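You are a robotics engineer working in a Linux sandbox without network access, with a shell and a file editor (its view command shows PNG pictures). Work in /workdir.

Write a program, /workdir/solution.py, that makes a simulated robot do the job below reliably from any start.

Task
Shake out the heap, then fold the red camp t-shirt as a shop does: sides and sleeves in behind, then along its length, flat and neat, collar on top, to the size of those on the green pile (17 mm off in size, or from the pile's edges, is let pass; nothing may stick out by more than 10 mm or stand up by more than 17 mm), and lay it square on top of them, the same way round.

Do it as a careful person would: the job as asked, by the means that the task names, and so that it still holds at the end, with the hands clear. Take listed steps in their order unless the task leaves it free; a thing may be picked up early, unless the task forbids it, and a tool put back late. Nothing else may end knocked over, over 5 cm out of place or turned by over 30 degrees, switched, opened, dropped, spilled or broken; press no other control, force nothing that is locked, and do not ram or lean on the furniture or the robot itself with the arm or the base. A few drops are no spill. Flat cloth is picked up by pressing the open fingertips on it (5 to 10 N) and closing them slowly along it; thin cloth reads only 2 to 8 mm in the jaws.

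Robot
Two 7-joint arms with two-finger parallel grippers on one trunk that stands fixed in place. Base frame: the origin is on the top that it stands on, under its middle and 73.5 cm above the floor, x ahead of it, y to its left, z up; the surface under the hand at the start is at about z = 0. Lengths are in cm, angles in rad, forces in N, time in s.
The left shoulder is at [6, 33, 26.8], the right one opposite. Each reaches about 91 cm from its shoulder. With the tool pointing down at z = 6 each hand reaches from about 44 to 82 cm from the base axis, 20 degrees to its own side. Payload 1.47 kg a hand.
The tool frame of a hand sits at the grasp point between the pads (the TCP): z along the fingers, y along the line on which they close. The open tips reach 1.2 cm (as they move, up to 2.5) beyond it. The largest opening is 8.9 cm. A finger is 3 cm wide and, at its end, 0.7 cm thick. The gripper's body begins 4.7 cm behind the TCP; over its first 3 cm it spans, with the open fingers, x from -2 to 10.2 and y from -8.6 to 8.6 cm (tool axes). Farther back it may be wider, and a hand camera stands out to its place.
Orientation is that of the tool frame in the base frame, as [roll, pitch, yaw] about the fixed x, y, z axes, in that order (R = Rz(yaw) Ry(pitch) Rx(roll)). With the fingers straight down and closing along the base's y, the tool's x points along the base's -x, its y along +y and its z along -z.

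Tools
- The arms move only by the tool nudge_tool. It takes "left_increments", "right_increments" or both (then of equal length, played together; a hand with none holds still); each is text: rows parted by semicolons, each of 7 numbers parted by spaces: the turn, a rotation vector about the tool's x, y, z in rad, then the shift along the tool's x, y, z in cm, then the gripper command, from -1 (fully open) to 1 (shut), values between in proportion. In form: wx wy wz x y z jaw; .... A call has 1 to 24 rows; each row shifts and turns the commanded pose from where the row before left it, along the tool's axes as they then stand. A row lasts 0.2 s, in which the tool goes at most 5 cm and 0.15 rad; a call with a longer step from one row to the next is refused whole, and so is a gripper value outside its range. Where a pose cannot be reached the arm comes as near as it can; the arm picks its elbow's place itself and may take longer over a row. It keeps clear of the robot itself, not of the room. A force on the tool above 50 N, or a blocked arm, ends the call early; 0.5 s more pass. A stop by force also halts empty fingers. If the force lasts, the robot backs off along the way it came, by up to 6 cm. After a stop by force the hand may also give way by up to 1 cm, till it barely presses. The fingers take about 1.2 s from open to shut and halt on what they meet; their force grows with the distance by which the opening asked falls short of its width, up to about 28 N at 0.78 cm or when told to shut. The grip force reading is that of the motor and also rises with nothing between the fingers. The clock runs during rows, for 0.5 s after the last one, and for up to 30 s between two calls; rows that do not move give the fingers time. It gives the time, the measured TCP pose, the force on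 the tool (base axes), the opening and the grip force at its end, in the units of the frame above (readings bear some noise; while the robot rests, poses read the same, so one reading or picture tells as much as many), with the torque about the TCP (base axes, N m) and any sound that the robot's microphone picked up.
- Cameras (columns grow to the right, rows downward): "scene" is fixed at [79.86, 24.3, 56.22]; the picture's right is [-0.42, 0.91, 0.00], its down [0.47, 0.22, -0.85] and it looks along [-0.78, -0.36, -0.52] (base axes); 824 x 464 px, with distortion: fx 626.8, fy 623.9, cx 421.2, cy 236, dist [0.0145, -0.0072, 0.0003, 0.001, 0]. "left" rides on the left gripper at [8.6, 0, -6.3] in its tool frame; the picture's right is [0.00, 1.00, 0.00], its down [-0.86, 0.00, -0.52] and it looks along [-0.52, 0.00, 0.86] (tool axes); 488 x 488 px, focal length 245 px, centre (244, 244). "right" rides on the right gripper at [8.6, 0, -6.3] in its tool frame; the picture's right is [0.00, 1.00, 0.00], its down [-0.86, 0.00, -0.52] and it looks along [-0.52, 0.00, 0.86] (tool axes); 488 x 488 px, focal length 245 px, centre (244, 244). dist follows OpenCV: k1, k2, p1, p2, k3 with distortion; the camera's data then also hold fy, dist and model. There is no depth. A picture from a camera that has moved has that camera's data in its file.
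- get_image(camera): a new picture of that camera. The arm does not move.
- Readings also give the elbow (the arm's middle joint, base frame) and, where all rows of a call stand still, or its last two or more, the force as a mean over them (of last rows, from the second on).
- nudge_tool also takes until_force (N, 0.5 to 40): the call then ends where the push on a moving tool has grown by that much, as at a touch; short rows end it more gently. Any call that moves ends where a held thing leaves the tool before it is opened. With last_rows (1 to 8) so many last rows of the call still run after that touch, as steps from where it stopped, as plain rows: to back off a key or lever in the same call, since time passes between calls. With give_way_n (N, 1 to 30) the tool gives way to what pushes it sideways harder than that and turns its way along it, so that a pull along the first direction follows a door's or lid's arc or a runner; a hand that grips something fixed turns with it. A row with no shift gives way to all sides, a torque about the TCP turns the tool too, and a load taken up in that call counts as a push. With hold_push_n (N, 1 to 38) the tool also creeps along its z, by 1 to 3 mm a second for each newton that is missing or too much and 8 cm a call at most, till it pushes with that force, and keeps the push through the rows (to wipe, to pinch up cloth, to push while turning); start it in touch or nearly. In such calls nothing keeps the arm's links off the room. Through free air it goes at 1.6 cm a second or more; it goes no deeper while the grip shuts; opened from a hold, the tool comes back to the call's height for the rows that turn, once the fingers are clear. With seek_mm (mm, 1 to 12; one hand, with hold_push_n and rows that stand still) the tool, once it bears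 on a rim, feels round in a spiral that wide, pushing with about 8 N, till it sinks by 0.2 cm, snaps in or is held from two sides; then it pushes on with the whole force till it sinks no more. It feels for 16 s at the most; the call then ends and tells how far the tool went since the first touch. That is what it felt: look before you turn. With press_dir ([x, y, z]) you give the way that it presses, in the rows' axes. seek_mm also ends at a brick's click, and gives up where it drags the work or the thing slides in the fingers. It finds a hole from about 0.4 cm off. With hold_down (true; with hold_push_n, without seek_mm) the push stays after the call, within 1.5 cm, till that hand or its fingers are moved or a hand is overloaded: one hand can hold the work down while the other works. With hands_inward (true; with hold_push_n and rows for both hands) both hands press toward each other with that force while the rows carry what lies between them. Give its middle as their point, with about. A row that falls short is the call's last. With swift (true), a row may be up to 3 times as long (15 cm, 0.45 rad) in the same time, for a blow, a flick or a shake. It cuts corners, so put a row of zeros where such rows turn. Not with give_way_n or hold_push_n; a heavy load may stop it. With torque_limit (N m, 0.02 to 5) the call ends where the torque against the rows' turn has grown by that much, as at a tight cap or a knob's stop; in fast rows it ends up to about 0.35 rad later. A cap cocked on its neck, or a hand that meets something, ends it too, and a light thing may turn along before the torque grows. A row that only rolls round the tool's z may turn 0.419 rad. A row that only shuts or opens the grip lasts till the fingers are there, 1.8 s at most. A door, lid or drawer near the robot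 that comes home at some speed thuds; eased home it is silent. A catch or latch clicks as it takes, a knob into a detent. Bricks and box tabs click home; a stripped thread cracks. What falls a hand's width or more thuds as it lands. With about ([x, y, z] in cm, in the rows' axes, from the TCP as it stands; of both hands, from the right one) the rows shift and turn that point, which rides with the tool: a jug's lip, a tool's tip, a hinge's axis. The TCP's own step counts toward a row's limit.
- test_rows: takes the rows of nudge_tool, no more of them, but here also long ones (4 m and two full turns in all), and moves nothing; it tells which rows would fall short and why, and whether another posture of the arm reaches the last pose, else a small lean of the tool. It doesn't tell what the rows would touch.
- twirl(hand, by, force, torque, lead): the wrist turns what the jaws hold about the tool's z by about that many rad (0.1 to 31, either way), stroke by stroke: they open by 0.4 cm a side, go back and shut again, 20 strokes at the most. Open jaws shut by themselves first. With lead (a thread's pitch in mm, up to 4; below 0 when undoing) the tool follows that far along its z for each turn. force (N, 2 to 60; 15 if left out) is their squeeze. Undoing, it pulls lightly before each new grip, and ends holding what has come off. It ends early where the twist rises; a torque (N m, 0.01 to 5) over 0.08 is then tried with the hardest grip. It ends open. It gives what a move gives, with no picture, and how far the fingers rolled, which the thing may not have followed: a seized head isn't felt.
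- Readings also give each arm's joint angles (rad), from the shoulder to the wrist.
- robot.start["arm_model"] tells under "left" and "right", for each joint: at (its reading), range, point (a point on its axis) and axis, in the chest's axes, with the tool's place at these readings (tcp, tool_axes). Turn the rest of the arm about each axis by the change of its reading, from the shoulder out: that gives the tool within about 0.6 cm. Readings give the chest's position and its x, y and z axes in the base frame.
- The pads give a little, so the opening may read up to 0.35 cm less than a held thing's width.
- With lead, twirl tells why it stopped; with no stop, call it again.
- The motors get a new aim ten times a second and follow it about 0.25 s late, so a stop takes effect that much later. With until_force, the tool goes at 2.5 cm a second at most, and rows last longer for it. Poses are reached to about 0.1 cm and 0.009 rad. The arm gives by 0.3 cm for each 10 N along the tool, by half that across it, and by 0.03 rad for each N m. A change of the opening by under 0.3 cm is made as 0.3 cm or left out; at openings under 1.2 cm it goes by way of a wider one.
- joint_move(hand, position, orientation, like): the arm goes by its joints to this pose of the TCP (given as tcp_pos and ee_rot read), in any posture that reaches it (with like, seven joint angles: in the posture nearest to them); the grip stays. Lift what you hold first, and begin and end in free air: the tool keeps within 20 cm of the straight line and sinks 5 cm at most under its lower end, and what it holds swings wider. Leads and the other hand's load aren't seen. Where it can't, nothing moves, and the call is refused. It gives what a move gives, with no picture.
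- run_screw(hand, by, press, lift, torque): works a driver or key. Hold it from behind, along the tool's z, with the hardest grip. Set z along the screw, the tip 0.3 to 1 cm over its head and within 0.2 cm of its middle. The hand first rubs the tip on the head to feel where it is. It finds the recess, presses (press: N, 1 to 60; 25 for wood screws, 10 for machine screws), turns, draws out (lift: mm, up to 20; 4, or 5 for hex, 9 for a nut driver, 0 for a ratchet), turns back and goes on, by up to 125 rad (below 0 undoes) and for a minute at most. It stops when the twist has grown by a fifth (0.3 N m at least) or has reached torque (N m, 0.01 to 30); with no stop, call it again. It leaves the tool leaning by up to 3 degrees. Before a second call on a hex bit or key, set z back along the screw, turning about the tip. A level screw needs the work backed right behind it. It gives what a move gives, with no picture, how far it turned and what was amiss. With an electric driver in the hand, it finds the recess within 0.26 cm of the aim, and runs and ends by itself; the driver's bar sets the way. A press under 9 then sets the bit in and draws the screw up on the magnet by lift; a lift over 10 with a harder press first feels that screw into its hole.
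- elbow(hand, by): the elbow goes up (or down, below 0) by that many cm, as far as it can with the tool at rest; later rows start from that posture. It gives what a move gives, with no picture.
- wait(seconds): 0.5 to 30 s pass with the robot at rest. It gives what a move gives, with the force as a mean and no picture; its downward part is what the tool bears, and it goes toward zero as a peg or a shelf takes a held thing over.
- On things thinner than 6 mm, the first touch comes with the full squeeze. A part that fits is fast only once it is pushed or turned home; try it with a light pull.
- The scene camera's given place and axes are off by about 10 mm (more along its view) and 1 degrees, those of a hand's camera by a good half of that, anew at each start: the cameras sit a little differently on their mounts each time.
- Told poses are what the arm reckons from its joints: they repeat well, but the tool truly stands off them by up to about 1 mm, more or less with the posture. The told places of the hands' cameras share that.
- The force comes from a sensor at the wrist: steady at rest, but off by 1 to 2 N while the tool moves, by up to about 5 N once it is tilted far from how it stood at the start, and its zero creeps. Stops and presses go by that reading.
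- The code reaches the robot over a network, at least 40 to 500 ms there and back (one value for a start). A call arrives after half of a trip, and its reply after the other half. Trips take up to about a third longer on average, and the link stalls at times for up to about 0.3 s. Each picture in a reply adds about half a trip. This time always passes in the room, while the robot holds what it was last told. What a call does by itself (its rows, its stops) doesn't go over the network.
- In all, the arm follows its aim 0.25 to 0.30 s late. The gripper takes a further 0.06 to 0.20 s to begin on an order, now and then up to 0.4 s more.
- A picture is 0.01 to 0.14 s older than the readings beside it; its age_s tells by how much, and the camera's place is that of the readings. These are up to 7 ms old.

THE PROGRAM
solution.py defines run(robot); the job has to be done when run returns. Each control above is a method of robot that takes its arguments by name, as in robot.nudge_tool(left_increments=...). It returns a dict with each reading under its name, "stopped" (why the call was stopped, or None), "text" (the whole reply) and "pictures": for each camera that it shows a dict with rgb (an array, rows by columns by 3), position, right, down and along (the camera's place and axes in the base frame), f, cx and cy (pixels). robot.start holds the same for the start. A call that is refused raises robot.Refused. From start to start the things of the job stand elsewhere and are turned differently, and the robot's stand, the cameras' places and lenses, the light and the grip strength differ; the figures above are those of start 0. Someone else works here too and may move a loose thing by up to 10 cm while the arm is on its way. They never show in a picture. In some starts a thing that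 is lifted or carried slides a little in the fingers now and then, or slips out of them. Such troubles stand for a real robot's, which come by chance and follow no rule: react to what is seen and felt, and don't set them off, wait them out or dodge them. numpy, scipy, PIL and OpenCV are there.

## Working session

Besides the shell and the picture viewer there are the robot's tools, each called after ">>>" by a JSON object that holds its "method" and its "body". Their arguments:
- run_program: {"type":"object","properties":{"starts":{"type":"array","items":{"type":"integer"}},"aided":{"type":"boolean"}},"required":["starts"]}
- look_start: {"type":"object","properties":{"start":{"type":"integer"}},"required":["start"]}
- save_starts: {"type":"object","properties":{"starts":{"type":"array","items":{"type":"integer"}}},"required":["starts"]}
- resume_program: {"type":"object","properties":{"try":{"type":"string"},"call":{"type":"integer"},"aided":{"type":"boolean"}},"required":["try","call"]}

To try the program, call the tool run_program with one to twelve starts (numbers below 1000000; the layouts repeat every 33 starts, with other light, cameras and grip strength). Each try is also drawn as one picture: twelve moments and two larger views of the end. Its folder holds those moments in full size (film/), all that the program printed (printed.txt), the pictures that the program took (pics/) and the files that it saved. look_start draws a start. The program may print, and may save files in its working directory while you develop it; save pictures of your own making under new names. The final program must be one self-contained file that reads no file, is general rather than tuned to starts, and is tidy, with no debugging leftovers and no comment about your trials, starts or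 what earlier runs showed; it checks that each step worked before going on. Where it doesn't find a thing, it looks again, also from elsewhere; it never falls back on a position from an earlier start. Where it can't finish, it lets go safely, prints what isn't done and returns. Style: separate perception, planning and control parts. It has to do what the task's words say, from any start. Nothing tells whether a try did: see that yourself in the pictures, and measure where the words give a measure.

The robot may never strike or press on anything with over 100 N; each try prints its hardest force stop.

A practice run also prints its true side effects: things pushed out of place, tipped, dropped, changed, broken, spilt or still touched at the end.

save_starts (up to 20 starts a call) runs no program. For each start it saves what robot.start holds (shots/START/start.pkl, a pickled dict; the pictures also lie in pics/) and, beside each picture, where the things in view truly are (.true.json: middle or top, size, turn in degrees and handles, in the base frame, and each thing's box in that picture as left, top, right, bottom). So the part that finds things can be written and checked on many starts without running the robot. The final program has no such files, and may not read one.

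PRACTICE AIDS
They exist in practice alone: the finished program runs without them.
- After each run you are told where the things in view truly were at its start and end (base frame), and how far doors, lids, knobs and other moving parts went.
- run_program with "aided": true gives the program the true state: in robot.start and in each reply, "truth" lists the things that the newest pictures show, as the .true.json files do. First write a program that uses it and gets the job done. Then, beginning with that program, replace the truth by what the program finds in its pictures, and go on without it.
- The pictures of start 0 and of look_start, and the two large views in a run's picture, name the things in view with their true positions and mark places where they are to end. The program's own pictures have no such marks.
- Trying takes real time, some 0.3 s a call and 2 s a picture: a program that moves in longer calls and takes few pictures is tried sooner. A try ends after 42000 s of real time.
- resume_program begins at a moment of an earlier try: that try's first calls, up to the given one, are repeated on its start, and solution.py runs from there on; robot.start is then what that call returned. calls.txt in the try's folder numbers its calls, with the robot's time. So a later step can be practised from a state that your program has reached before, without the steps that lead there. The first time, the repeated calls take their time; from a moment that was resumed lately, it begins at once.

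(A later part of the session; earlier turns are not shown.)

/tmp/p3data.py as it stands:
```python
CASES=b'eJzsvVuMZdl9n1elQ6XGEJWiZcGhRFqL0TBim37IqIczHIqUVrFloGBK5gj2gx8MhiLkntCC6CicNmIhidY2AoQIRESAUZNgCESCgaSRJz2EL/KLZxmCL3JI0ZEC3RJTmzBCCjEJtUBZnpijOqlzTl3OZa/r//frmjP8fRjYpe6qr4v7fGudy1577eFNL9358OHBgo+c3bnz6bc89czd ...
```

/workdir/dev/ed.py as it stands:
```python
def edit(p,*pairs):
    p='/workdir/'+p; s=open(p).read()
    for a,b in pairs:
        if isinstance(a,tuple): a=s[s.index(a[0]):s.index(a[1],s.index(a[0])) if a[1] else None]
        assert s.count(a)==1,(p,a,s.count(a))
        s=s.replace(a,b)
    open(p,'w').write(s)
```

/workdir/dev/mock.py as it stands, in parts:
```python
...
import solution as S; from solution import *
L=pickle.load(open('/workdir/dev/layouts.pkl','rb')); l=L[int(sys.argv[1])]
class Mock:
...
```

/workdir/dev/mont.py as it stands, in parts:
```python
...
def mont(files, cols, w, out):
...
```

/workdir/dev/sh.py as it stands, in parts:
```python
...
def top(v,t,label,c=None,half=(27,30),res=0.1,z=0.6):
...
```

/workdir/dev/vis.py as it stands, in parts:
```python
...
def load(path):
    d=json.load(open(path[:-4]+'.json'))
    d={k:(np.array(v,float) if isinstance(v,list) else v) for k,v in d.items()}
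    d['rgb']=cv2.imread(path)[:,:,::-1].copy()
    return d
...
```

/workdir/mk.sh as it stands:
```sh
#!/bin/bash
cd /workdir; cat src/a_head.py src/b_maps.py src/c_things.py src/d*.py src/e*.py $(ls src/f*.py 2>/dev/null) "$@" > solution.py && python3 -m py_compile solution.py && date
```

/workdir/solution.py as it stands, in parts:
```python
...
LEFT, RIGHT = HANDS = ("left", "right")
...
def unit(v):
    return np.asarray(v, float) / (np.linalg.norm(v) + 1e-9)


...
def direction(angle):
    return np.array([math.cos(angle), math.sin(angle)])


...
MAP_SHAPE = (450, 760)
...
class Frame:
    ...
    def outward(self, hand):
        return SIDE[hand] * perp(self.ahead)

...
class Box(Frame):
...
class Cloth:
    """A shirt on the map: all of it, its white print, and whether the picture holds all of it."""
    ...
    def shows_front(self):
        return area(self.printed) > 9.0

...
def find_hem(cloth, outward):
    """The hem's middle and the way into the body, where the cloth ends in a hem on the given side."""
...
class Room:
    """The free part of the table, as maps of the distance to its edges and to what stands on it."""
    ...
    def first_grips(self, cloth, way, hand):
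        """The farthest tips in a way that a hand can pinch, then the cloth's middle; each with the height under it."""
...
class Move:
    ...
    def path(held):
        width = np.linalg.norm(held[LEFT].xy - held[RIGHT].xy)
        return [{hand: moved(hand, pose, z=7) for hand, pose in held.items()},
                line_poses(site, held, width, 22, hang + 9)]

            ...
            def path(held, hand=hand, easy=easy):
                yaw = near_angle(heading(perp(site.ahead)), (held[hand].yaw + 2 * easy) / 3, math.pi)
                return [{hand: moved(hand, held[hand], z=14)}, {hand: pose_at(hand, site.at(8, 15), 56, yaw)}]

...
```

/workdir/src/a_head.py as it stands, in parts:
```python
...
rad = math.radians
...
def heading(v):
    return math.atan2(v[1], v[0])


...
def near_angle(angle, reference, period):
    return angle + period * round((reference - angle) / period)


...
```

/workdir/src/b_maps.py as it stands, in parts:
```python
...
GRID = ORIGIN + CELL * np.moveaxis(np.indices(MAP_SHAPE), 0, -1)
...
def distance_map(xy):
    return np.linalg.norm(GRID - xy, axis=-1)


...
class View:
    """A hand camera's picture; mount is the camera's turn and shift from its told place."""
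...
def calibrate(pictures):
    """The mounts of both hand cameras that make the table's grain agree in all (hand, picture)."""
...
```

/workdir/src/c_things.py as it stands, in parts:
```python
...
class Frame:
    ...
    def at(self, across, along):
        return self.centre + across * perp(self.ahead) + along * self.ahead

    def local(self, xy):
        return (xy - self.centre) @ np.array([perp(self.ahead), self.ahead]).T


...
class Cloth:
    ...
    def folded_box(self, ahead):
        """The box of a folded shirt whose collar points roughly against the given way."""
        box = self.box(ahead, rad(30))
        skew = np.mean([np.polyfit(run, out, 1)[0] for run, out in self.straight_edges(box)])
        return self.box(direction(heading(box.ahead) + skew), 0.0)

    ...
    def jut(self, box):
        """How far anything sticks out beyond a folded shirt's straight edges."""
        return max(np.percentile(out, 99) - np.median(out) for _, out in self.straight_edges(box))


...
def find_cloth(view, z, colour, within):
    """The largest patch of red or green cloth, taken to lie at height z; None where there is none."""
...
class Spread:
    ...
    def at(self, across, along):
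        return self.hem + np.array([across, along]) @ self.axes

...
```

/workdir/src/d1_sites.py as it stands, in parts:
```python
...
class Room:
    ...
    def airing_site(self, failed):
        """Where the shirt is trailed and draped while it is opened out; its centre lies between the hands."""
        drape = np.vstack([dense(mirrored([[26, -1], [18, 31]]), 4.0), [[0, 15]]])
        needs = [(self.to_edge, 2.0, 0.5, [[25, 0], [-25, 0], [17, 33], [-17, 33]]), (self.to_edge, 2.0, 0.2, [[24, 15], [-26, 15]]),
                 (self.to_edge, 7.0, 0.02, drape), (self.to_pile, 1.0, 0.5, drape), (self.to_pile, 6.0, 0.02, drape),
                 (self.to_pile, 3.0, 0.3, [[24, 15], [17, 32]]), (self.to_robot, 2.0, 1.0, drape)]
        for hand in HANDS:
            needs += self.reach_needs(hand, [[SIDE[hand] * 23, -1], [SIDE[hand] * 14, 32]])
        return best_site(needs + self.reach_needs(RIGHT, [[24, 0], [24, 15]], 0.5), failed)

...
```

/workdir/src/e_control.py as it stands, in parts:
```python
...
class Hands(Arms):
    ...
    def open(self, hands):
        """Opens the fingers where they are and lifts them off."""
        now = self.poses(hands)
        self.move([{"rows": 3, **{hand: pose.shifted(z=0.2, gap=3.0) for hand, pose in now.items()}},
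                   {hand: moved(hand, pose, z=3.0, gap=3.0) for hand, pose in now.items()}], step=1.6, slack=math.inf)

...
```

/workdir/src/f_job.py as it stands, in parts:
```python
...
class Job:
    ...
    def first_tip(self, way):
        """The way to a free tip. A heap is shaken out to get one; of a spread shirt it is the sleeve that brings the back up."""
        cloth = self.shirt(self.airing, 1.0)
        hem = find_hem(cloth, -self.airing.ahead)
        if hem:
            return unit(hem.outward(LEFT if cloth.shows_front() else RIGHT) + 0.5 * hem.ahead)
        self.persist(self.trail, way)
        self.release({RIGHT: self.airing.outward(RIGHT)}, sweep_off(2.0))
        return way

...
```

```bash
cd /workdir; python3 - <<'EOF'
import sys; sys.path.insert(0,'/workdir/dev')
from ed import edit
edit('src/f_job.py',('''        hem = find_hem(cloth, -self.airing.ahead)
        if hem:
            return unit(''','''        for hem in filter(None, (find_hem(cloth, -direction(turn)) for turn in (0.0, -0.7, 0.7))):
            return unit('''))
edit('src/f_job.py',('''        for hem in filter(None, (find_hem(cloth, -direction(turn)) for turn in (0.0, -0.7, 0.7))):
''','''        hem = next(filter(None, (find_hem(cloth, -direction(turn)) for turn in (0.0, -0.7, 0.7))), None)
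        if hem:
'''))
EOF
./mk.sh; python3 - <<'EOF'
import sys,zlib,base64,pickle; sys.path[:0]=['/workdir','/tmp']
from solution import *
from p3data import CASES
un=lambda b:np.unpackbits(np.frombuffer(b,np.uint8)).reshape(MAP_SHAPE)>0
for name,kind,T,m,pr,pile,F,own in pickle.loads(zlib.decompress(base64.b64decode(CASES))):
    c=Cloth(un(m),un(pr),True); room=Room(un(T),Box(*np.array(pile),18.6,22.6))
    hem=next(filter(None, (find_hem(c, -direction(turn)) for turn in (0.0, -0.7, 0.7))), None)
    print(name,kind,hem and next(room.first_grips(c,unit(hem.outward(LEFT if c.shows_front() else RIGHT)+0.5*hem.ahead),RIGHT))[0][0],c.shows_front(),own[2:])
EOF
cd /tmp/m; for l in 8 31 4 25 14 18 12 30 15 0 2 20; do python3 /workdir/dev/mock.py $l 2>&1 | tail -2; done; cd /workdir; python3 -m pyflakes solution.py 2>&1 | head; awk '{ if (length($0)>130) print NR": "length($0) }' solution.py; grep -n -i "truth\|open(\|pickle\|debug\|trial\|start [0-9]" solution.py
```

```text
052_start249#386 length None False [[30.7, -25.7, 2.6], [30.9, -27.9, 1.8]]
045_start202#346 length None False [[34.5, -10.9, 3.1], [41.4, -9.3, 1.7]]
052_start235#196 flat [49.   6.2] True [[29.7, -32.6, -0.7], [46.9, 7.2, 0.1]]
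052_start235#308 flat [59.6  7.4] True [[32.8, -25.7, 2.5], [59.8, 6.4, 0.9]]
052_start247#85 flat [55.2  8.8] True [[55.4, -38.3, 1.0], [55.3, 8.2, 1.1]]
052_start247#146 flat [52.6  6.2] True [[54.4, -37.5, 0.9], [52.6, 5.2, 0.7]]
052_start262#276 flat [51.8 -9.4] True [[31.5, -38.3, 2.0], [47.7, -8.5, 0.1]]
052_start268#86 flat [51.4 12.4] True [[30.2, -30.6, 0.5], [52.3, 11.8, 0.7]]
052_start268#203 flat [59.4  6.6] True [[25.9, -28.0, 0.7], [60.0, 5.9, 0.3]]
052_start295#84 flat [56.6 -6.2] True [[25.3, -41.0, 0.2], [56.5, -7.2, 1.4]]
052_start295#385 flat [ 20.8 -40.6] False [[53.3, -6.9, 0.1], [22.7, -37.0, 0.1]]
052_start249#165 flat [ 40.2 -34.4] False [[45.9, 11.8, 0.8], [41.4, -33.0, 1.3]]
052_start249#262 flat [ 32.6 -38.2] False [[48.7, 8.3, 0.4], [33.0, -38.3, 0.8]]
The red shirt lies folded on the green pile.
The red shirt lies folded on the green pile.
The red shirt lies folded on the green pile.
The red shirt lies folded on the green pile.
The red shirt lies folded on the green pile.
The red shirt lies folded on the green pile.
The red shirt lies folded on the green pile.
The red shirt lies folded on the green pile.
The red shirt lies folded on the green pile.
The red shirt lies folded on the green pile.
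The red shirt lies folded on the green pile.
The red shirt lies folded on the green pile.
python3.13: No module named pyflakes
691: 133
1246:            self.open(held)
1272:    def open(self, hands):
1620:                    self.hands.open(others)
1624:                    self.hands.open([carrier])
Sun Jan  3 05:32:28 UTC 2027
```

```bash
cd /workdir; sed -n 691p solution.py; python3 - <<'EOF'
import sys; sys.path.insert(0,'/workdir/dev')
from ed import edit
edit('src/d1_sites.py',('''[17, 33], [-17, 33]]), (self.to_edge, 2.0, 0.2, [[24, 15], [-26, 15]]),
                 (self.to_edge, 7.0, 0.02, drape), (self.to_pile,''','''[17, 33], [-17, 33]]),
                 (self.to_edge, 2.0, 0.2, [[24, 15], [-26, 15]]), (self.to_edge, 7.0, 0.02, drape),
                 (self.to_pile,'''))
EOF
./mk.sh; cp -r src old/src_054; cp solution.py old/solution_054.py; cd /tmp/m; python3 /workdir/dev/mock.py 8 | tail -1; md5sum /workdir/solution.py
```

```text
        needs = [(self.to_edge, 2.0, 0.5, [[25, 0], [-25, 0], [17, 33], [-17, 33]]), (self.to_edge, 2.0, 0.2, [[24, 15], [-26, 15]]),
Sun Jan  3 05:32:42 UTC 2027
The red shirt lies folded on the green pile.
6a3b750a2a6acb757de6e3a4de9da523  /workdir/solution.py
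```

>>> {"method": "run_program", "body": {"starts": [1000,1001,1002,1003,1004,1005,1006,1007,1008,1009,1010,1011]}}

```text
start 1000: the program ran to its end; ended at 517 s after 292 calls; force stops 0; side effects: none; picture: runs/054_start1000/film.png
truly, at the start (base frame, cm): red camp t-shirt middle [50.4, -9.4, 2.9], its own corners (two of the hem, then the upper outer ends) [[44.9, -7.3, 0.1], [51.3, -6.9, 0.1], [58.0, -5.0, 0.2], [44.0, -13.3, 0.1]], the middle of its top edge [56.3, -9.2, 1.7], 21% lying open; folded green t-shirt middle [50.9, 24.0, 4.0], turned 67.0 degrees; folded green t-shirt middle [51.0, 23.1, 1.9], turned 64.0 degrees; shirt board middle [51.0, 23.6, 0.5], turned 66.0 degrees
truly, at the end (base frame, cm): red camp t-shirt middle [51.7, 23.1, 6.0], its own corners (two of the hem, then the upper outer ends) [[43.7, 22.0, 5.5], [46.1, 29.9, 5.7], [49.7, 24.2, 5.8], [50.5, 28.6, 6.5]], the middle of its top edge [40.0, 27.6, 5.3], 30% lying open; folded green t-shirt middle [51.0, 23.9, 4.0], turned 67.0 degrees; folded green t-shirt middle [51.1, 23.1, 1.9], turned 64.0 degrees
The red shirt lies folded on the green pile.

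start 1001: the program ran to its end; ended at 603 s after 352 calls; force stops 0; side effects: none; picture: runs/054_start1001/film.png
truly, at the start (base frame, cm): red camp t-shirt middle [43.7, 0.0, 2.9], its own corners (two of the hem, then the upper outer ends) [[39.0, 3.4, 0.1], [45.3, 2.1, 0.1], [52.3, 2.1, 0.2], [36.5, -2.2, 0.1]], the middle of its top edge [49.5, -1.4, 1.7], 20% lying open; folded green t-shirt middle [49.7, 37.9, 4.0], turned 106.0 degrees; folded green t-shirt middle [49.8, 37.1, 1.9], turned 104.0 degrees; shirt board middle [50.0, 37.7, 0.5], turned 105.0 degrees
truly, at the end (base frame, cm): red camp t-shirt middle [50.7, 38.0, 6.2], its own corners (two of the hem, then the upper outer ends) [[45.7, 34.5, 5.9], [43.3, 40.1, 5.6], [48.3, 35.4, 6.1], [46.8, 41.6, 6.2]], the middle of its top edge [39.1, 33.5, 5.3], 30% lying open; folded green t-shirt middle [49.7, 37.9, 4.0], turned 106.0 degrees; folded green t-shirt middle [49.9, 37.1, 1.9], turned 104.0 degrees; shirt board middle [50.0, 37.7, 0.5], turned 105.0 degrees
The red shirt lies folded on the green pile.

start 1002: the program ran to its end; ended at 2182 s after 1209 calls; force stops 0; side effects: none; picture: runs/054_start1002/film.png
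truly, at the start (base frame, cm): red camp t-shirt middle [30.2, -16.5, 2.9], its own corners (two of the hem, then the upper outer ends) [[25.1, -13.6, 0.1], [31.4, -14.2, 0.1], [38.4, -13.4, 0.2], [23.2, -19.4, 0.1]], the middle of its top edge [36.0, -17.3, 1.7], 21% lying open; folded green t-shirt middle [31.6, 12.1, 4.0], turned 112.0 degrees; folded green t-shirt middle [31.9, 11.8, 1.9], turned 110.0 degrees; shirt board middle [32.0, 11.9, 0.5], turned 111.0 degrees
truly, at the end (base frame, cm): red camp t-shirt middle [29.8, 15.0, 5.9], its own corners (two of the hem, then the upper outer ends) [[28.3, 11.8, 5.9], [23.6, 17.9, 5.8], [24.1, 22.5, 2.9], [27.5, 10.3, 5.5]], the middle of its top edge [19.3, 10.5, 4.6], 29% lying open; folded green t-shirt middle [31.7, 12.2, 4.0], turned 112.0 degrees
Starting again: the size is 2.0 cm off
Starting again: an edge is 1.0 cm off
Starting again: the shirt does not come open
Starting again: an edge is 1.2 cm off
Starting again: the arms do not reach
Not done neatly: the place is 3.9 cm off.

start 1003: the program ran to its end; ended at 1004 s after 448 calls; force stops 0; side effects: none; picture: runs/054_start1003/film.png
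truly, at the start (base frame, cm): red camp t-shirt middle [38.1, 0.1, 2.9], its own corners (two of the hem, then the upper outer ends) [[34.4, 4.5, 0.1], [40.1, 1.8, 0.1], [47.0, 0.2, 0.2], [30.6, -0.3, 0.1]], the middle of its top edge [43.4, -2.6, 1.7], 20% lying open; folded green t-shirt middle [43.6, 35.9, 4.0], turned 90.0 degrees; folded green t-shirt middle [43.8, 35.6, 1.9], turned 88.0 degrees; shirt board middle [43.9, 35.6, 0.5], turned 89.0 degrees
truly, at the end (base frame, cm): red camp t-shirt middle [44.7, 36.4, 6.1], its own corners (two of the hem, then the upper outer ends) [[36.9, 32.7, 5.5], [39.1, 40.1, 5.6], [40.6, 39.8, 5.7], [43.1, 34.2, 5.5]], the middle of its top edge [31.8, 36.2, 5.3], 30% lying open; folded green t-shirt middle [43.7, 35.9, 4.0], turned 90.0 degrees; folded green t-shirt middle [43.8, 35.6, 1.9], turned 88.0 degrees; shirt board middle [43.9, 35.6, 0.5], turned 89.0 degrees
Starting again: the shirt does not come open
The red shirt lies folded on the green pile.

start 1004: the program ran to its end; ended at 821 s after 399 calls; force stops 0; side effects: none; picture: runs/054_start1004/film.png
truly, at the start (base frame, cm): red camp t-shirt middle [37.1, 2.9, 2.9], its own corners (two of the hem, then the upper outer ends) [[31.3, 3.6, 0.1], [37.4, 5.5, 0.1], [43.5, 9.0, 0.1], [31.9, -2.5, 0.1]], the middle of its top edge [42.8, 4.5, 1.7], 21% lying open; folded green t-shirt middle [24.9, 25.0, 4.0], turned 148.0 degrees; folded green t-shirt middle [25.6, 24.4, 1.9], turned 145.0 degrees; shirt board middle [25.3, 25.1, 0.5], turned 147.0 degrees
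truly, at the end (base frame, cm): red camp t-shirt middle [24.9, 26.5, 6.1], its own corners (two of the hem, then the upper outer ends) [[23.6, 18.8, 5.5], [16.8, 25.1, 6.2], [15.5, 29.1, 6.7], [26.7, 24.1, 5.9]], the middle of its top edge [18.9, 15.6, 5.2], 29% lying open; folded green t-shirt middle [24.9, 25.1, 4.0], turned 148.0 degrees; folded green t-shirt middle [25.6, 24.5, 1.9], turned 145.0 degrees; shirt board middle [25.3, 25.1, 0.5], turned 147.0 degrees
The red shirt lies folded on the green pile.

start 1005: the program ran to its end; ended at 526 s after 289 calls; force stops 0; side effects: none; picture: runs/054_start1005/film.png
truly, at the start (base frame, cm): red camp t-shirt middle [46.1, -11.7, 2.9], its own corners (two of the hem, then the upper outer ends) [[40.6, -13.5, 0.1], [45.3, -9.3, 0.1], [49.4, -3.5, 0.2], [43.6, -18.8, 0.1]], the middle of its top edge [50.6, -7.9, 1.7], 20% lying open; folded green t-shirt middle [29.1, 14.4, 4.0], turned 128.0 degrees; folded green t-shirt middle [29.0, 14.7, 1.9], turned 125.0 degrees; shirt board middle [29.5, 14.3, 0.5], turned 127.0 degrees
truly, at the end (base frame, cm): red camp t-shirt middle [30.0, 14.7, 6.1], its own corners (two of the hem, then the upper outer ends) [[26.1, 9.4, 5.9], [21.8, 13.1, 5.9], [26.4, 17.8, 5.9], [30.0, 9.9, 6.0]], the middle of its top edge [19.7, 8.3, 5.2], 28% lying open; folded green t-shirt middle [29.1, 14.5, 4.0], turned 128.0 degrees; folded green t-shirt middle [29.0, 14.8, 1.9], turned 125.0 degrees; shirt board middle [29.5, 14.4, 0.5], turned 127.0 degrees
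The red shirt lies folded on the green pile.

start 1006: the program ran to its end; ended at 547 s after 296 calls; force stops 0; side effects: none; picture: runs/054_start1006/film.png
truly, at the start (base frame, cm): red camp t-shirt middle [46.2, -7.9, 2.9], its own corners (two of the hem, then the upper outer ends) [[41.6, -4.2, 0.1], [47.8, -5.8, 0.1], [54.8, -6.0, 0.2], [38.9, -9.7, 0.1]], the middle of its top edge [51.9, -9.5, 1.7], 20% lying open; folded green t-shirt middle [50.3, 27.1, 4.0], turned 103.0 degrees; folded green t-shirt middle [50.3, 26.2, 1.9], turned 100.0 degrees; shirt board middle [50.6, 26.9, 0.5], turned 101.0 degrees
truly, at the end (base frame, cm): red camp t-shirt middle [51.2, 27.1, 6.1], its own corners (two of the hem, then the upper outer ends) [[45.9, 23.1, 5.9], [44.1, 29.0, 5.7], [50.0, 25.1, 5.5], [47.0, 29.7, 6.3]], the middle of its top edge [39.0, 24.1, 5.1], 29% lying open; folded green t-shirt middle [50.3, 27.1, 4.0], turned 103.0 degrees; folded green t-shirt middle [50.4, 26.2, 1.9], turned 100.0 degrees; shirt board middle [50.6, 26.9, 0.5], turned 101.0 degrees
The red shirt lies folded on the green pile.

start 1007: the program ran to its end; ended at 695 s after 333 calls; force stops 0; side effects: none; picture: runs/054_start1007/film.png
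truly, at the start (base frame, cm): red camp t-shirt middle [48.1, 1.9, 2.9], its own corners (two of the hem, then the upper outer ends) [[42.6, 4.0, 0.1], [48.9, 4.4, 0.1], [55.7, 6.4, 0.2], [41.7, -2.1, 0.1]], the middle of its top edge [54.0, 2.2, 1.7], 21% lying open; folded green t-shirt middle [49.0, 28.2, 4.0], turned 92.0 degrees; folded green t-shirt middle [49.2, 27.9, 1.9], turned 89.0 degrees; shirt board middle [49.3, 27.9, 0.5], turned 90.0 degrees
truly, at the end (base frame, cm): red camp t-shirt middle [50.6, 28.1, 6.1], its own corners (two of the hem, then the upper outer ends) [[44.0, 26.4, 5.5], [43.6, 33.0, 5.5], [51.4, 29.1, 5.5], [46.1, 31.3, 6.1]], the middle of its top edge [37.9, 27.1, 5.2], 32% lying open; shirt board middle [49.3, 27.9, 0.5], turned 90.0 degrees
Starting again: stopped in row 3 (left hand): the held thing left the tool; the commanded pose is now the measured one
The red shirt lies folded on the green pile.

start 1008: the program ran to its end; ended at 1087 s after 642 calls; force stops 0; side effects: none; picture: runs/054_start1008/film.png
truly, at the start (base frame, cm): red camp t-shirt middle [22.6, -14.3, 2.9], its own corners (two of the hem, then the upper outer ends) [[19.0, -9.7, 0.1], [24.6, -12.7, 0.1], [31.4, -14.6, 0.2], [15.0, -14.4, 0.1]], the middle of its top edge [27.7, -17.3, 1.7], 21% lying open; folded green t-shirt middle [29.4, 25.9, 4.0], turned 105.0 degrees
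truly, at the end (base frame, cm): red camp t-shirt middle [30.2, 26.9, 6.0], its own corners (two of the hem, then the upper outer ends) [[26.0, 22.7, 5.7], [25.1, 27.9, 5.8], [26.0, 22.5, 6.0], [24.9, 28.0, 6.5]], the middle of its top edge [17.6, 24.4, 4.6], 33% lying open; folded green t-shirt middle [29.5, 26.0, 4.0], turned 105.0 degrees; folded green t-shirt middle [29.6, 25.1, 1.9], turned 102.0 degrees; shirt board middle [29.8, 25.7, 0.5], turned 104.0 degrees
Starting again: an edge is 1.0 cm off
The red shirt lies folded on the green pile.

start 1009: the program ran to its end; ended at 540 s after 292 calls; force stops 0; side effects: none; picture: runs/054_start1009/film.png
truly, at the start (base frame, cm): red camp t-shirt middle [49.3, -3.2, 2.9], its own corners (two of the hem, then the upper outer ends) [[43.5, -2.6, 0.1], [49.6, -0.6, 0.1], [55.7, 3.0, 0.2], [44.2, -8.7, 0.1]], the middle of its top edge [55.0, -1.5, 1.7], 20% lying open; folded green t-shirt middle [50.3, 32.0, 4.0], turned 93.0 degrees; folded green t-shirt middle [50.3, 31.5, 1.9], turned 91.0 degrees; shirt board middle [50.6, 31.7, 0.5], turned 92.0 degrees
truly, at the end (base frame, cm): red camp t-shirt middle [52.7, 32.8, 6.3], its own corners (two of the hem, then the upper outer ends) [[55.9, 39.5, 5.2], [46.6, 37.8, 5.6], [54.1, 34.0, 5.1], [56.6, 25.8, 5.2]], the middle of its top edge [38.4, 31.3, 4.9], 31% lying open; shirt board middle [50.6, 31.7, 0.5], turned 92.0 degrees
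The red shirt lies folded on the green pile.

start 1010: the program ran to its end; ended at 761 s after 394 calls; force stops 0; side effects: none; picture: runs/054_start1010/film.png
truly, at the start (base frame, cm): red camp t-shirt middle [21.1, -5.6, 2.9], its own corners (two of the hem, then the upper outer ends) [[16.8, -1.6, 0.1], [22.8, -3.6, 0.1], [29.9, -4.3, 0.2], [13.7, -6.9, 0.1]], the middle of its top edge [26.7, -7.6, 1.7], 20% lying open; folded green t-shirt middle [29.0, 30.0, 4.0], turned 95.0 degrees; folded green t-shirt middle [28.9, 29.4, 1.9], turned 92.0 degrees; shirt board middle [29.3, 29.7, 0.5], turned 94.0 degrees
truly, at the end (base frame, cm): red camp t-shirt middle [30.2, 30.0, 6.1], its own corners (two of the hem, then the upper outer ends) [[23.3, 27.1, 5.5], [23.7, 33.4, 5.8], [28.3, 26.0, 5.9], [25.7, 32.8, 6.4]], the middle of its top edge [18.2, 30.4, 5.2], 30% lying open; folded green t-shirt middle [29.1, 29.9, 4.0], turned 95.0 degrees; folded green t-shirt middle [29.0, 29.4, 1.9], turned 92.0 degrees; shirt board middle [29.3, 29.7, 0.5], turned 94.0 degrees
Starting again: the shirt lies on its back
The red shirt lies folded on the green pile.

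start 1011: the program ran to its end; ended at 925 s after 482 calls; force stops 0; side effects: none; picture: runs/054_start1011/film.png
truly, at the start (base frame, cm): red camp t-shirt middle [28.4, 1.3, 2.9], its own corners (two of the hem, then the upper outer ends) [[22.6, 2.0, 0.1], [28.7, 3.9, 0.1], [34.8, 7.4, 0.2], [23.2, -4.1, 0.1]], the middle of its top edge [34.1, 2.9, 1.7], 20% lying open; folded green t-shirt middle [35.2, 28.8, 4.0], turned 93.0 degrees; folded green t-shirt middle [35.3, 28.4, 1.9], turned 90.0 degrees; shirt board middle [35.5, 28.5, 0.5], turned 91.0 degrees
truly, at the end (base frame, cm): red camp t-shirt middle [36.8, 28.7, 6.0], its own corners (two of the hem, then the upper outer ends) [[30.4, 25.6, 5.7], [32.4, 32.8, 5.7], [31.6, 34.1, 5.4], [33.1, 32.5, 6.8]], the middle of its top edge [23.5, 27.5, 5.0], 32% lying open; folded green t-shirt middle [35.4, 28.4, 1.9], turned 90.0 degrees; shirt board middle [35.5, 28.5, 0.5], turned 91.0 degrees
Starting again: an edge is 1.1 cm off
The red shirt lies folded on the green pile.
```

```bash
cd /workdir; md5sum solution.py; ls runs/054_start1009 runs/054_start1009/film; ls runs/054_start1009/pics | tail -12; ls runs/054_start1009/pics | wc -l; tail -8 runs/054_start1009/calls.txt | cut -c1-300; cat runs/054_start1009/printed.txt; f=$(ls runs/054_start1009/pics/*.json | tail -1); cat $f; cat dev/show.py
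```

```text
6a3b750a2a6acb757de6e3a4de9da523  solution.py
runs/054_start1009:
calls.txt
film
film.png
pics
printed.txt
solution.py

runs/054_start1009/film:
00_0s.png
01_44s.png
02_64s.png
03_92s.png
04_122s.png
05_165s.png
06_194s.png
07_247s.png
08_307s.png
09_384s.png
10_452s.png
11_540s.png
203_right.json
203_right.png
204_right.json
204_right.png
222_left.json
222_left.png
225_right.json
225_right.png
243_left.json
243_left.png
331_left.json
331_left.png
72
285 530.4 s test_rows
286 531.9 s nudge_tool
287 534.1 s nudge_tool
288 535.2 s nudge_tool
289 536.4 s nudge_tool
290 537.7 s joint_move
291 537.9 s get_image
292 540.0 s joint_move
The red shirt lies folded on the green pile.
{"position": [50.24, 32.07, 47.36], "right": [0.0012, -1.0, 0.0014], "down": [-0.9528, -0.0007, 0.3037], "along": [-0.3037, -0.0018, -0.9528], "f": 244.8, "cx": 244.0, "cy": 244.0, "age_s": 0.039}import sys,os; sys.path.insert(0,'/workdir/dev')
from vis import *; from mont import mont
def looks(d):
    rec=pickle.load(open(d+'/rec.pkl','rb'))[1:]
    fs=[f for f in sorted(glob.glob(d+'/pics/*.png')) if not os.path.basename(f).startswith('000_')]
    fs=fs[len(fs)-len(rec):] if len(fs)>len(rec) else fs
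    for f,r in zip(fs,rec):
        t=[t for t in (r['truth'] or []) if 'red' in t['name']]
        yield f,r,(t[0] if t else None)
def tile(f,t,box=(5,70,-50,25),res=0.19,z=0.6,label=''):
    o=ortho(load(f),*box,res=res,z=z)
    if t:
        for k,c in enumerate(t['own_corners']+[t['neck']]):
            cv2.putText(o,'HhSsN'[k],(int((c[1]-box[2])/res)-4,int((c[0]-box[0])/res)+4),0,0.45,(255,255,0),1)
    cv2.putText(o,label,(5,15),0,0.5,(255,255,255),2)
    return o[:,:,::-1]
if __name__=='__main__':
    ims=[]
    for d in sys.argv[2:]:
        for f,r,t in looks(d):
            if r['cam']!='scene': ims.append(tile(f,t,label=d[-7:]+' '+str(r['n'])))
    mont(ims,int(sys.argv[1]),1900//int(sys.argv[1]),'/workdir/dev/m.png')
```

View /workdir/runs/054_start1009/film.png

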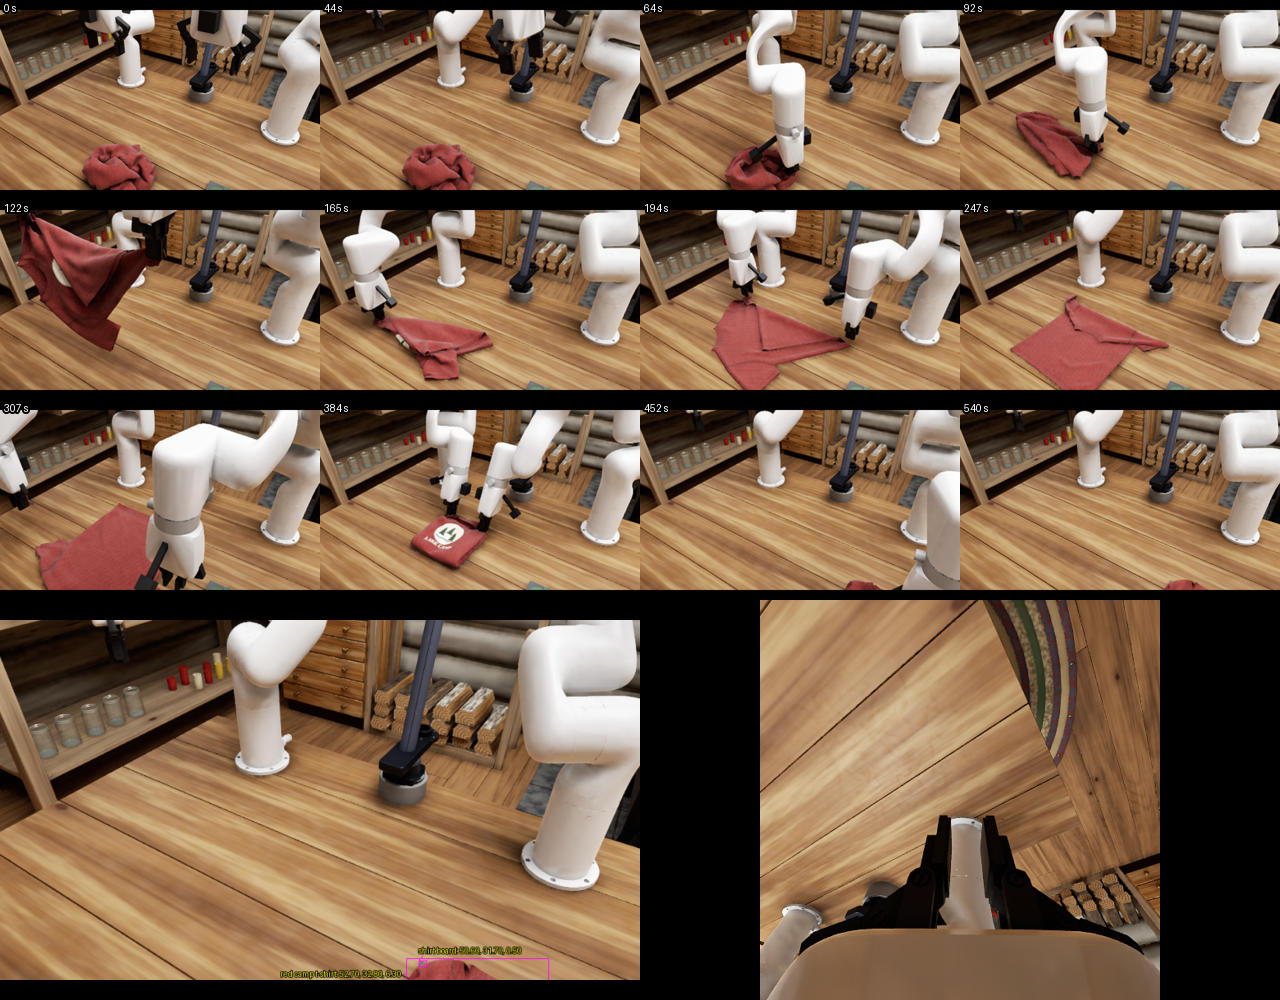

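```bash
cd /workdir; cat > dev/cl.py <<'EOF'
"clean runs: pictures with mounts recomputed from the survey"
from sh import *
def pics(d): return [f for f in sorted(glob.glob(d+'/pics/*.png'),key=lambda f:int(os.path.basename(f).split('_')[0])) if not os.path.basename(f).startswith('000_')]
cam=lambda f:os.path.basename(f)[:-4].split('_')[1]
num=lambda f:int(os.path.basename(f).split('_')[0])
def mounts(d):
    c='/tmp/mounts_'+os.path.basename(d)+'.pkl'
    if not os.path.exists(c): pickle.dump(calibrate([(cam(f),load(f)) for f in pics(d)[:8]]),open(c,'wb'))
    return pickle.load(open(c,'rb'))
def view(d,f): return View(cam(f),load(f),mounts(d)[cam(f)])
EOF
cat > dev/fin2.py <<'EOF'
from cl import *
"fin2.py RUN start:x,y,turn ... : finished shirt against the true pile"
ims=[]
for a in sys.argv[2:]:
    s,q=a.split(':'); x,y,t=map(float,q.split(',')); d=f'/workdir/runs/{sys.argv[1]}_start{s}'; v=view(d,pics(d)[-1])
    P=Box(np.array([x,y]),-direction(rad(t+90)),18.9,22.9); c=find_cloth(v,6.9,'red',distance_map(P.centre)<26); b=c.folded_box(P.ahead)
    lo,hi=np.percentile(P.local(GRID[c.mask]),[0.1,99.9],axis=0); e=[hi[0]-9.45,-lo[0]-9.45,hi[1]-11.45,-lo[1]-11.45]
    print(s,f"L{int(s)%33} {b.width:.1f}x{b.length:.1f} off {P.local(b.centre).round(1)} turn {math.degrees(near_angle(heading(b.ahead)-heading(P.ahead),0,2*math.pi)):.1f} edges {np.round(e,1)} jut {c.jut(b):.1f}")
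    im=top(v,None,s,c=P.centre,half=(17,17),res=0.07,z=6.6)
    Q=np.array([P.at(a*9.45,b*11.45) for a,b in((1,1),(1,-1),(-1,-1),(-1,1))])
    cv2.polylines(im,[((Q-P.centre+17)[:,::-1]/0.07).round().astype(np.int32)],True,(255,255,0),1); ims.append(im)
mont(ims,4,470,'/workdir/dev/m.png')
EOF
cd dev; python3 fin2.py 054 1000:51.0,23.9,67 1001:49.7,37.9,106 1002:31.7,12.2,112 1003:43.7,35.9,90 1004:24.9,25.1,148 1005:29.1,14.5,128 1006:50.3,27.1,103 1007:49.0,28.2,92 1008:29.5,26.0,105 1009:50.3,32.0,93 1010:29.1,29.9,95 1011:35.2,28.8,93
```

```text
1000 L10 18.7x22.0 off [-0.6 -0.2] turn 2.6 edges [-0.2  0.5 -0.6 -0.2] jut 0.4
1001 L11 19.1x22.4 off [-0.1 -0.2] turn -1.4 edges [-0.   0.3 -0.2  0.2] jut 0.4
1002 L12 18.7x21.4 off [ 2.7 -0.9] turn -6.4 edges [ 2.6 -2.  -1.7  0.4] jut 0.7
1003 L13 18.1x23.1 off [ 0.2 -0.2] turn -0.6 edges [-0.1 -0.6 -0.2  0.4] jut 0.3
1004 L14 18.7x22.6 off [0.4 0.1] turn -0.6 edges [ 0.6 -0.4 -0.   0.1] jut 0.7
1005 L15 17.5x22.6 off [-0.4 -0.2] turn -2.7 edges [-1.2 -0.1 -0.2  0.4] jut 0.3
1006 L16 17.6x22.5 off [-0.3 -0.3] turn 0.4 edges [-0.9 -0.3 -0.5  0.3] jut 0.2
1007 L17 19.1x22.7 off [-0.7  0.4] turn -1.4 edges [-0.7  1.1  0.4 -0.2] jut 0.3
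1008 L18 19.4x22.9 off [0.6 0.1] turn -0.7 edges [ 0.9 -0.3  0.1  0.1] jut 0.2
1009 L19 19.3x23.4 off [0.1 0.1] turn 2.2 edges [0.5 0.2 0.5 0.7] jut 0.4
1010 L20 19.0x22.2 off [-0.1 -0.1] turn -2.6 edges [-0.1  0.5 -0.3  0.2] jut 0.3
1011 L21 18.8x23.5 off [-0.3  0.2] turn -2.1 edges [-0.3  0.5  0.7  0.4] jut 0.3
```

View /workdir/dev/m.png

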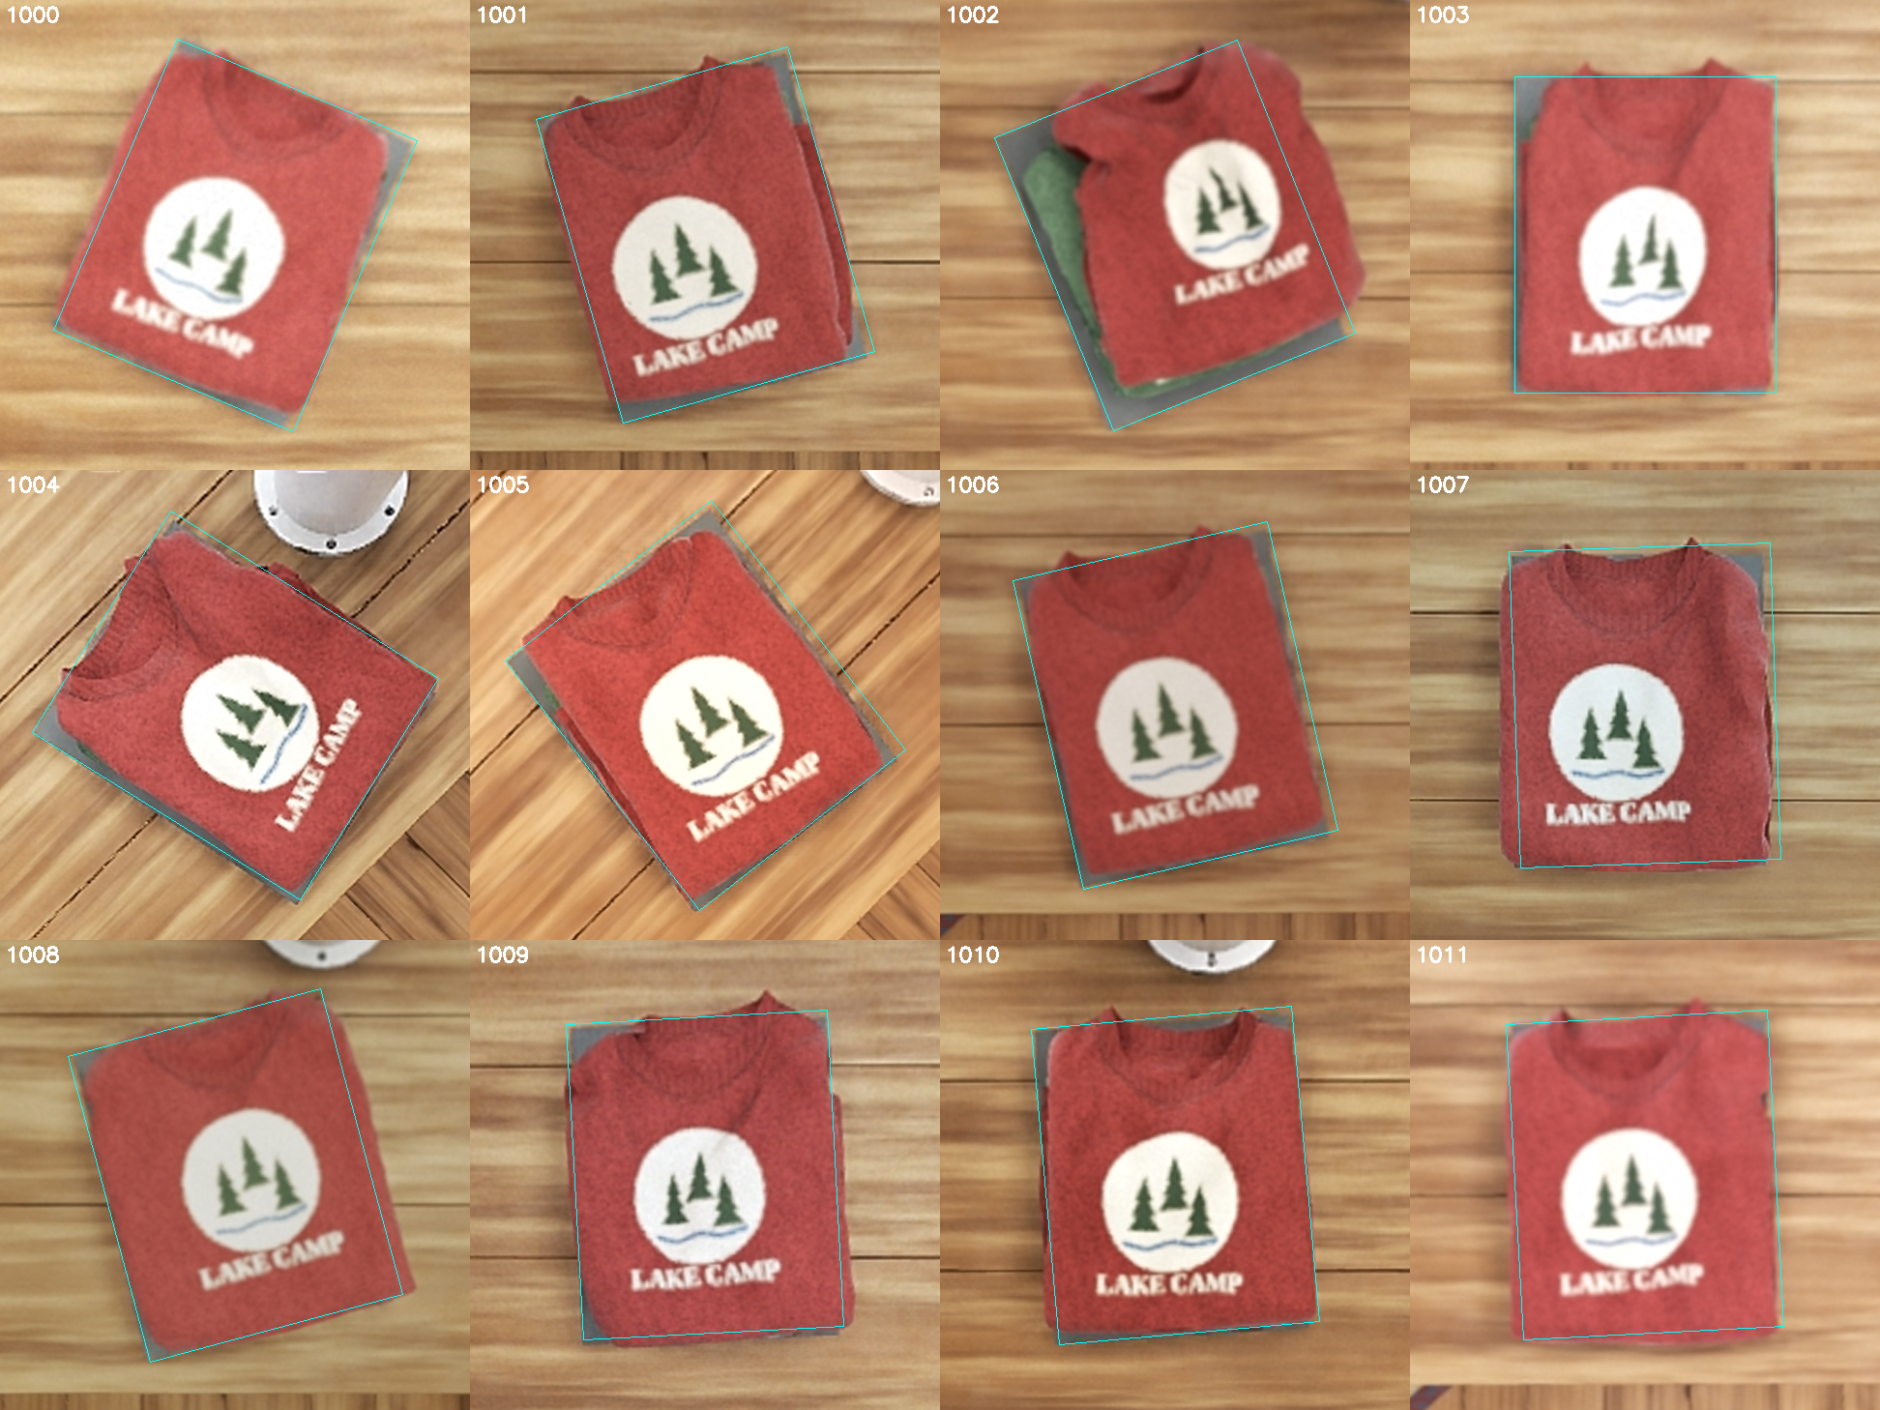

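```bash
cd /workdir; cat > dev/sv2.py <<'EOF'
from cl import *
"sv2.py COLS run:first:last ... : top views of a clean run (LOW=1: close views only)"
cols=int(sys.argv[1]); ims=[]
for a in sys.argv[2:]:
    d,*rg=a.split(':'); d='/workdir/runs/'+d.replace('_','_start'); lo,hi=([int(x) for x in rg]+[0,9999][len(rg):]); F=pics(d)[8:]
    for i,f in enumerate(F):
        if not lo<=num(f)<=hi: continue
        v=view(d,f); lab=d.split('start')[-1]+' #'+str(num(f))
        if i+1<len(F) and num(F[i+1])<=num(f)+2 and abs(view(d,F[i+1]).eye[2]-v.eye[2])<1: continue
        if abs(v.eye[2]-50)<1.3 and not os.environ.get('ALL'): continue
        if os.environ.get('LOW') and v.eye[2]>48.7: continue
        ims.append(top(v,None,lab) if v.eye[2]>48.7 else top(v,None,lab,half=(16.2,18),res=0.06,z=6.6 if v.eye[2]>45 else 1.8))
mont(ims,cols,min(600,1900//cols),'/workdir/dev/m.png'); print(len(ims))
EOF
cd dev; python3 sv2.py 9 054_1002; cp m.png m1.png; python3 sv2.py 5 054_1009:150:400;
```

```text
66
7
```

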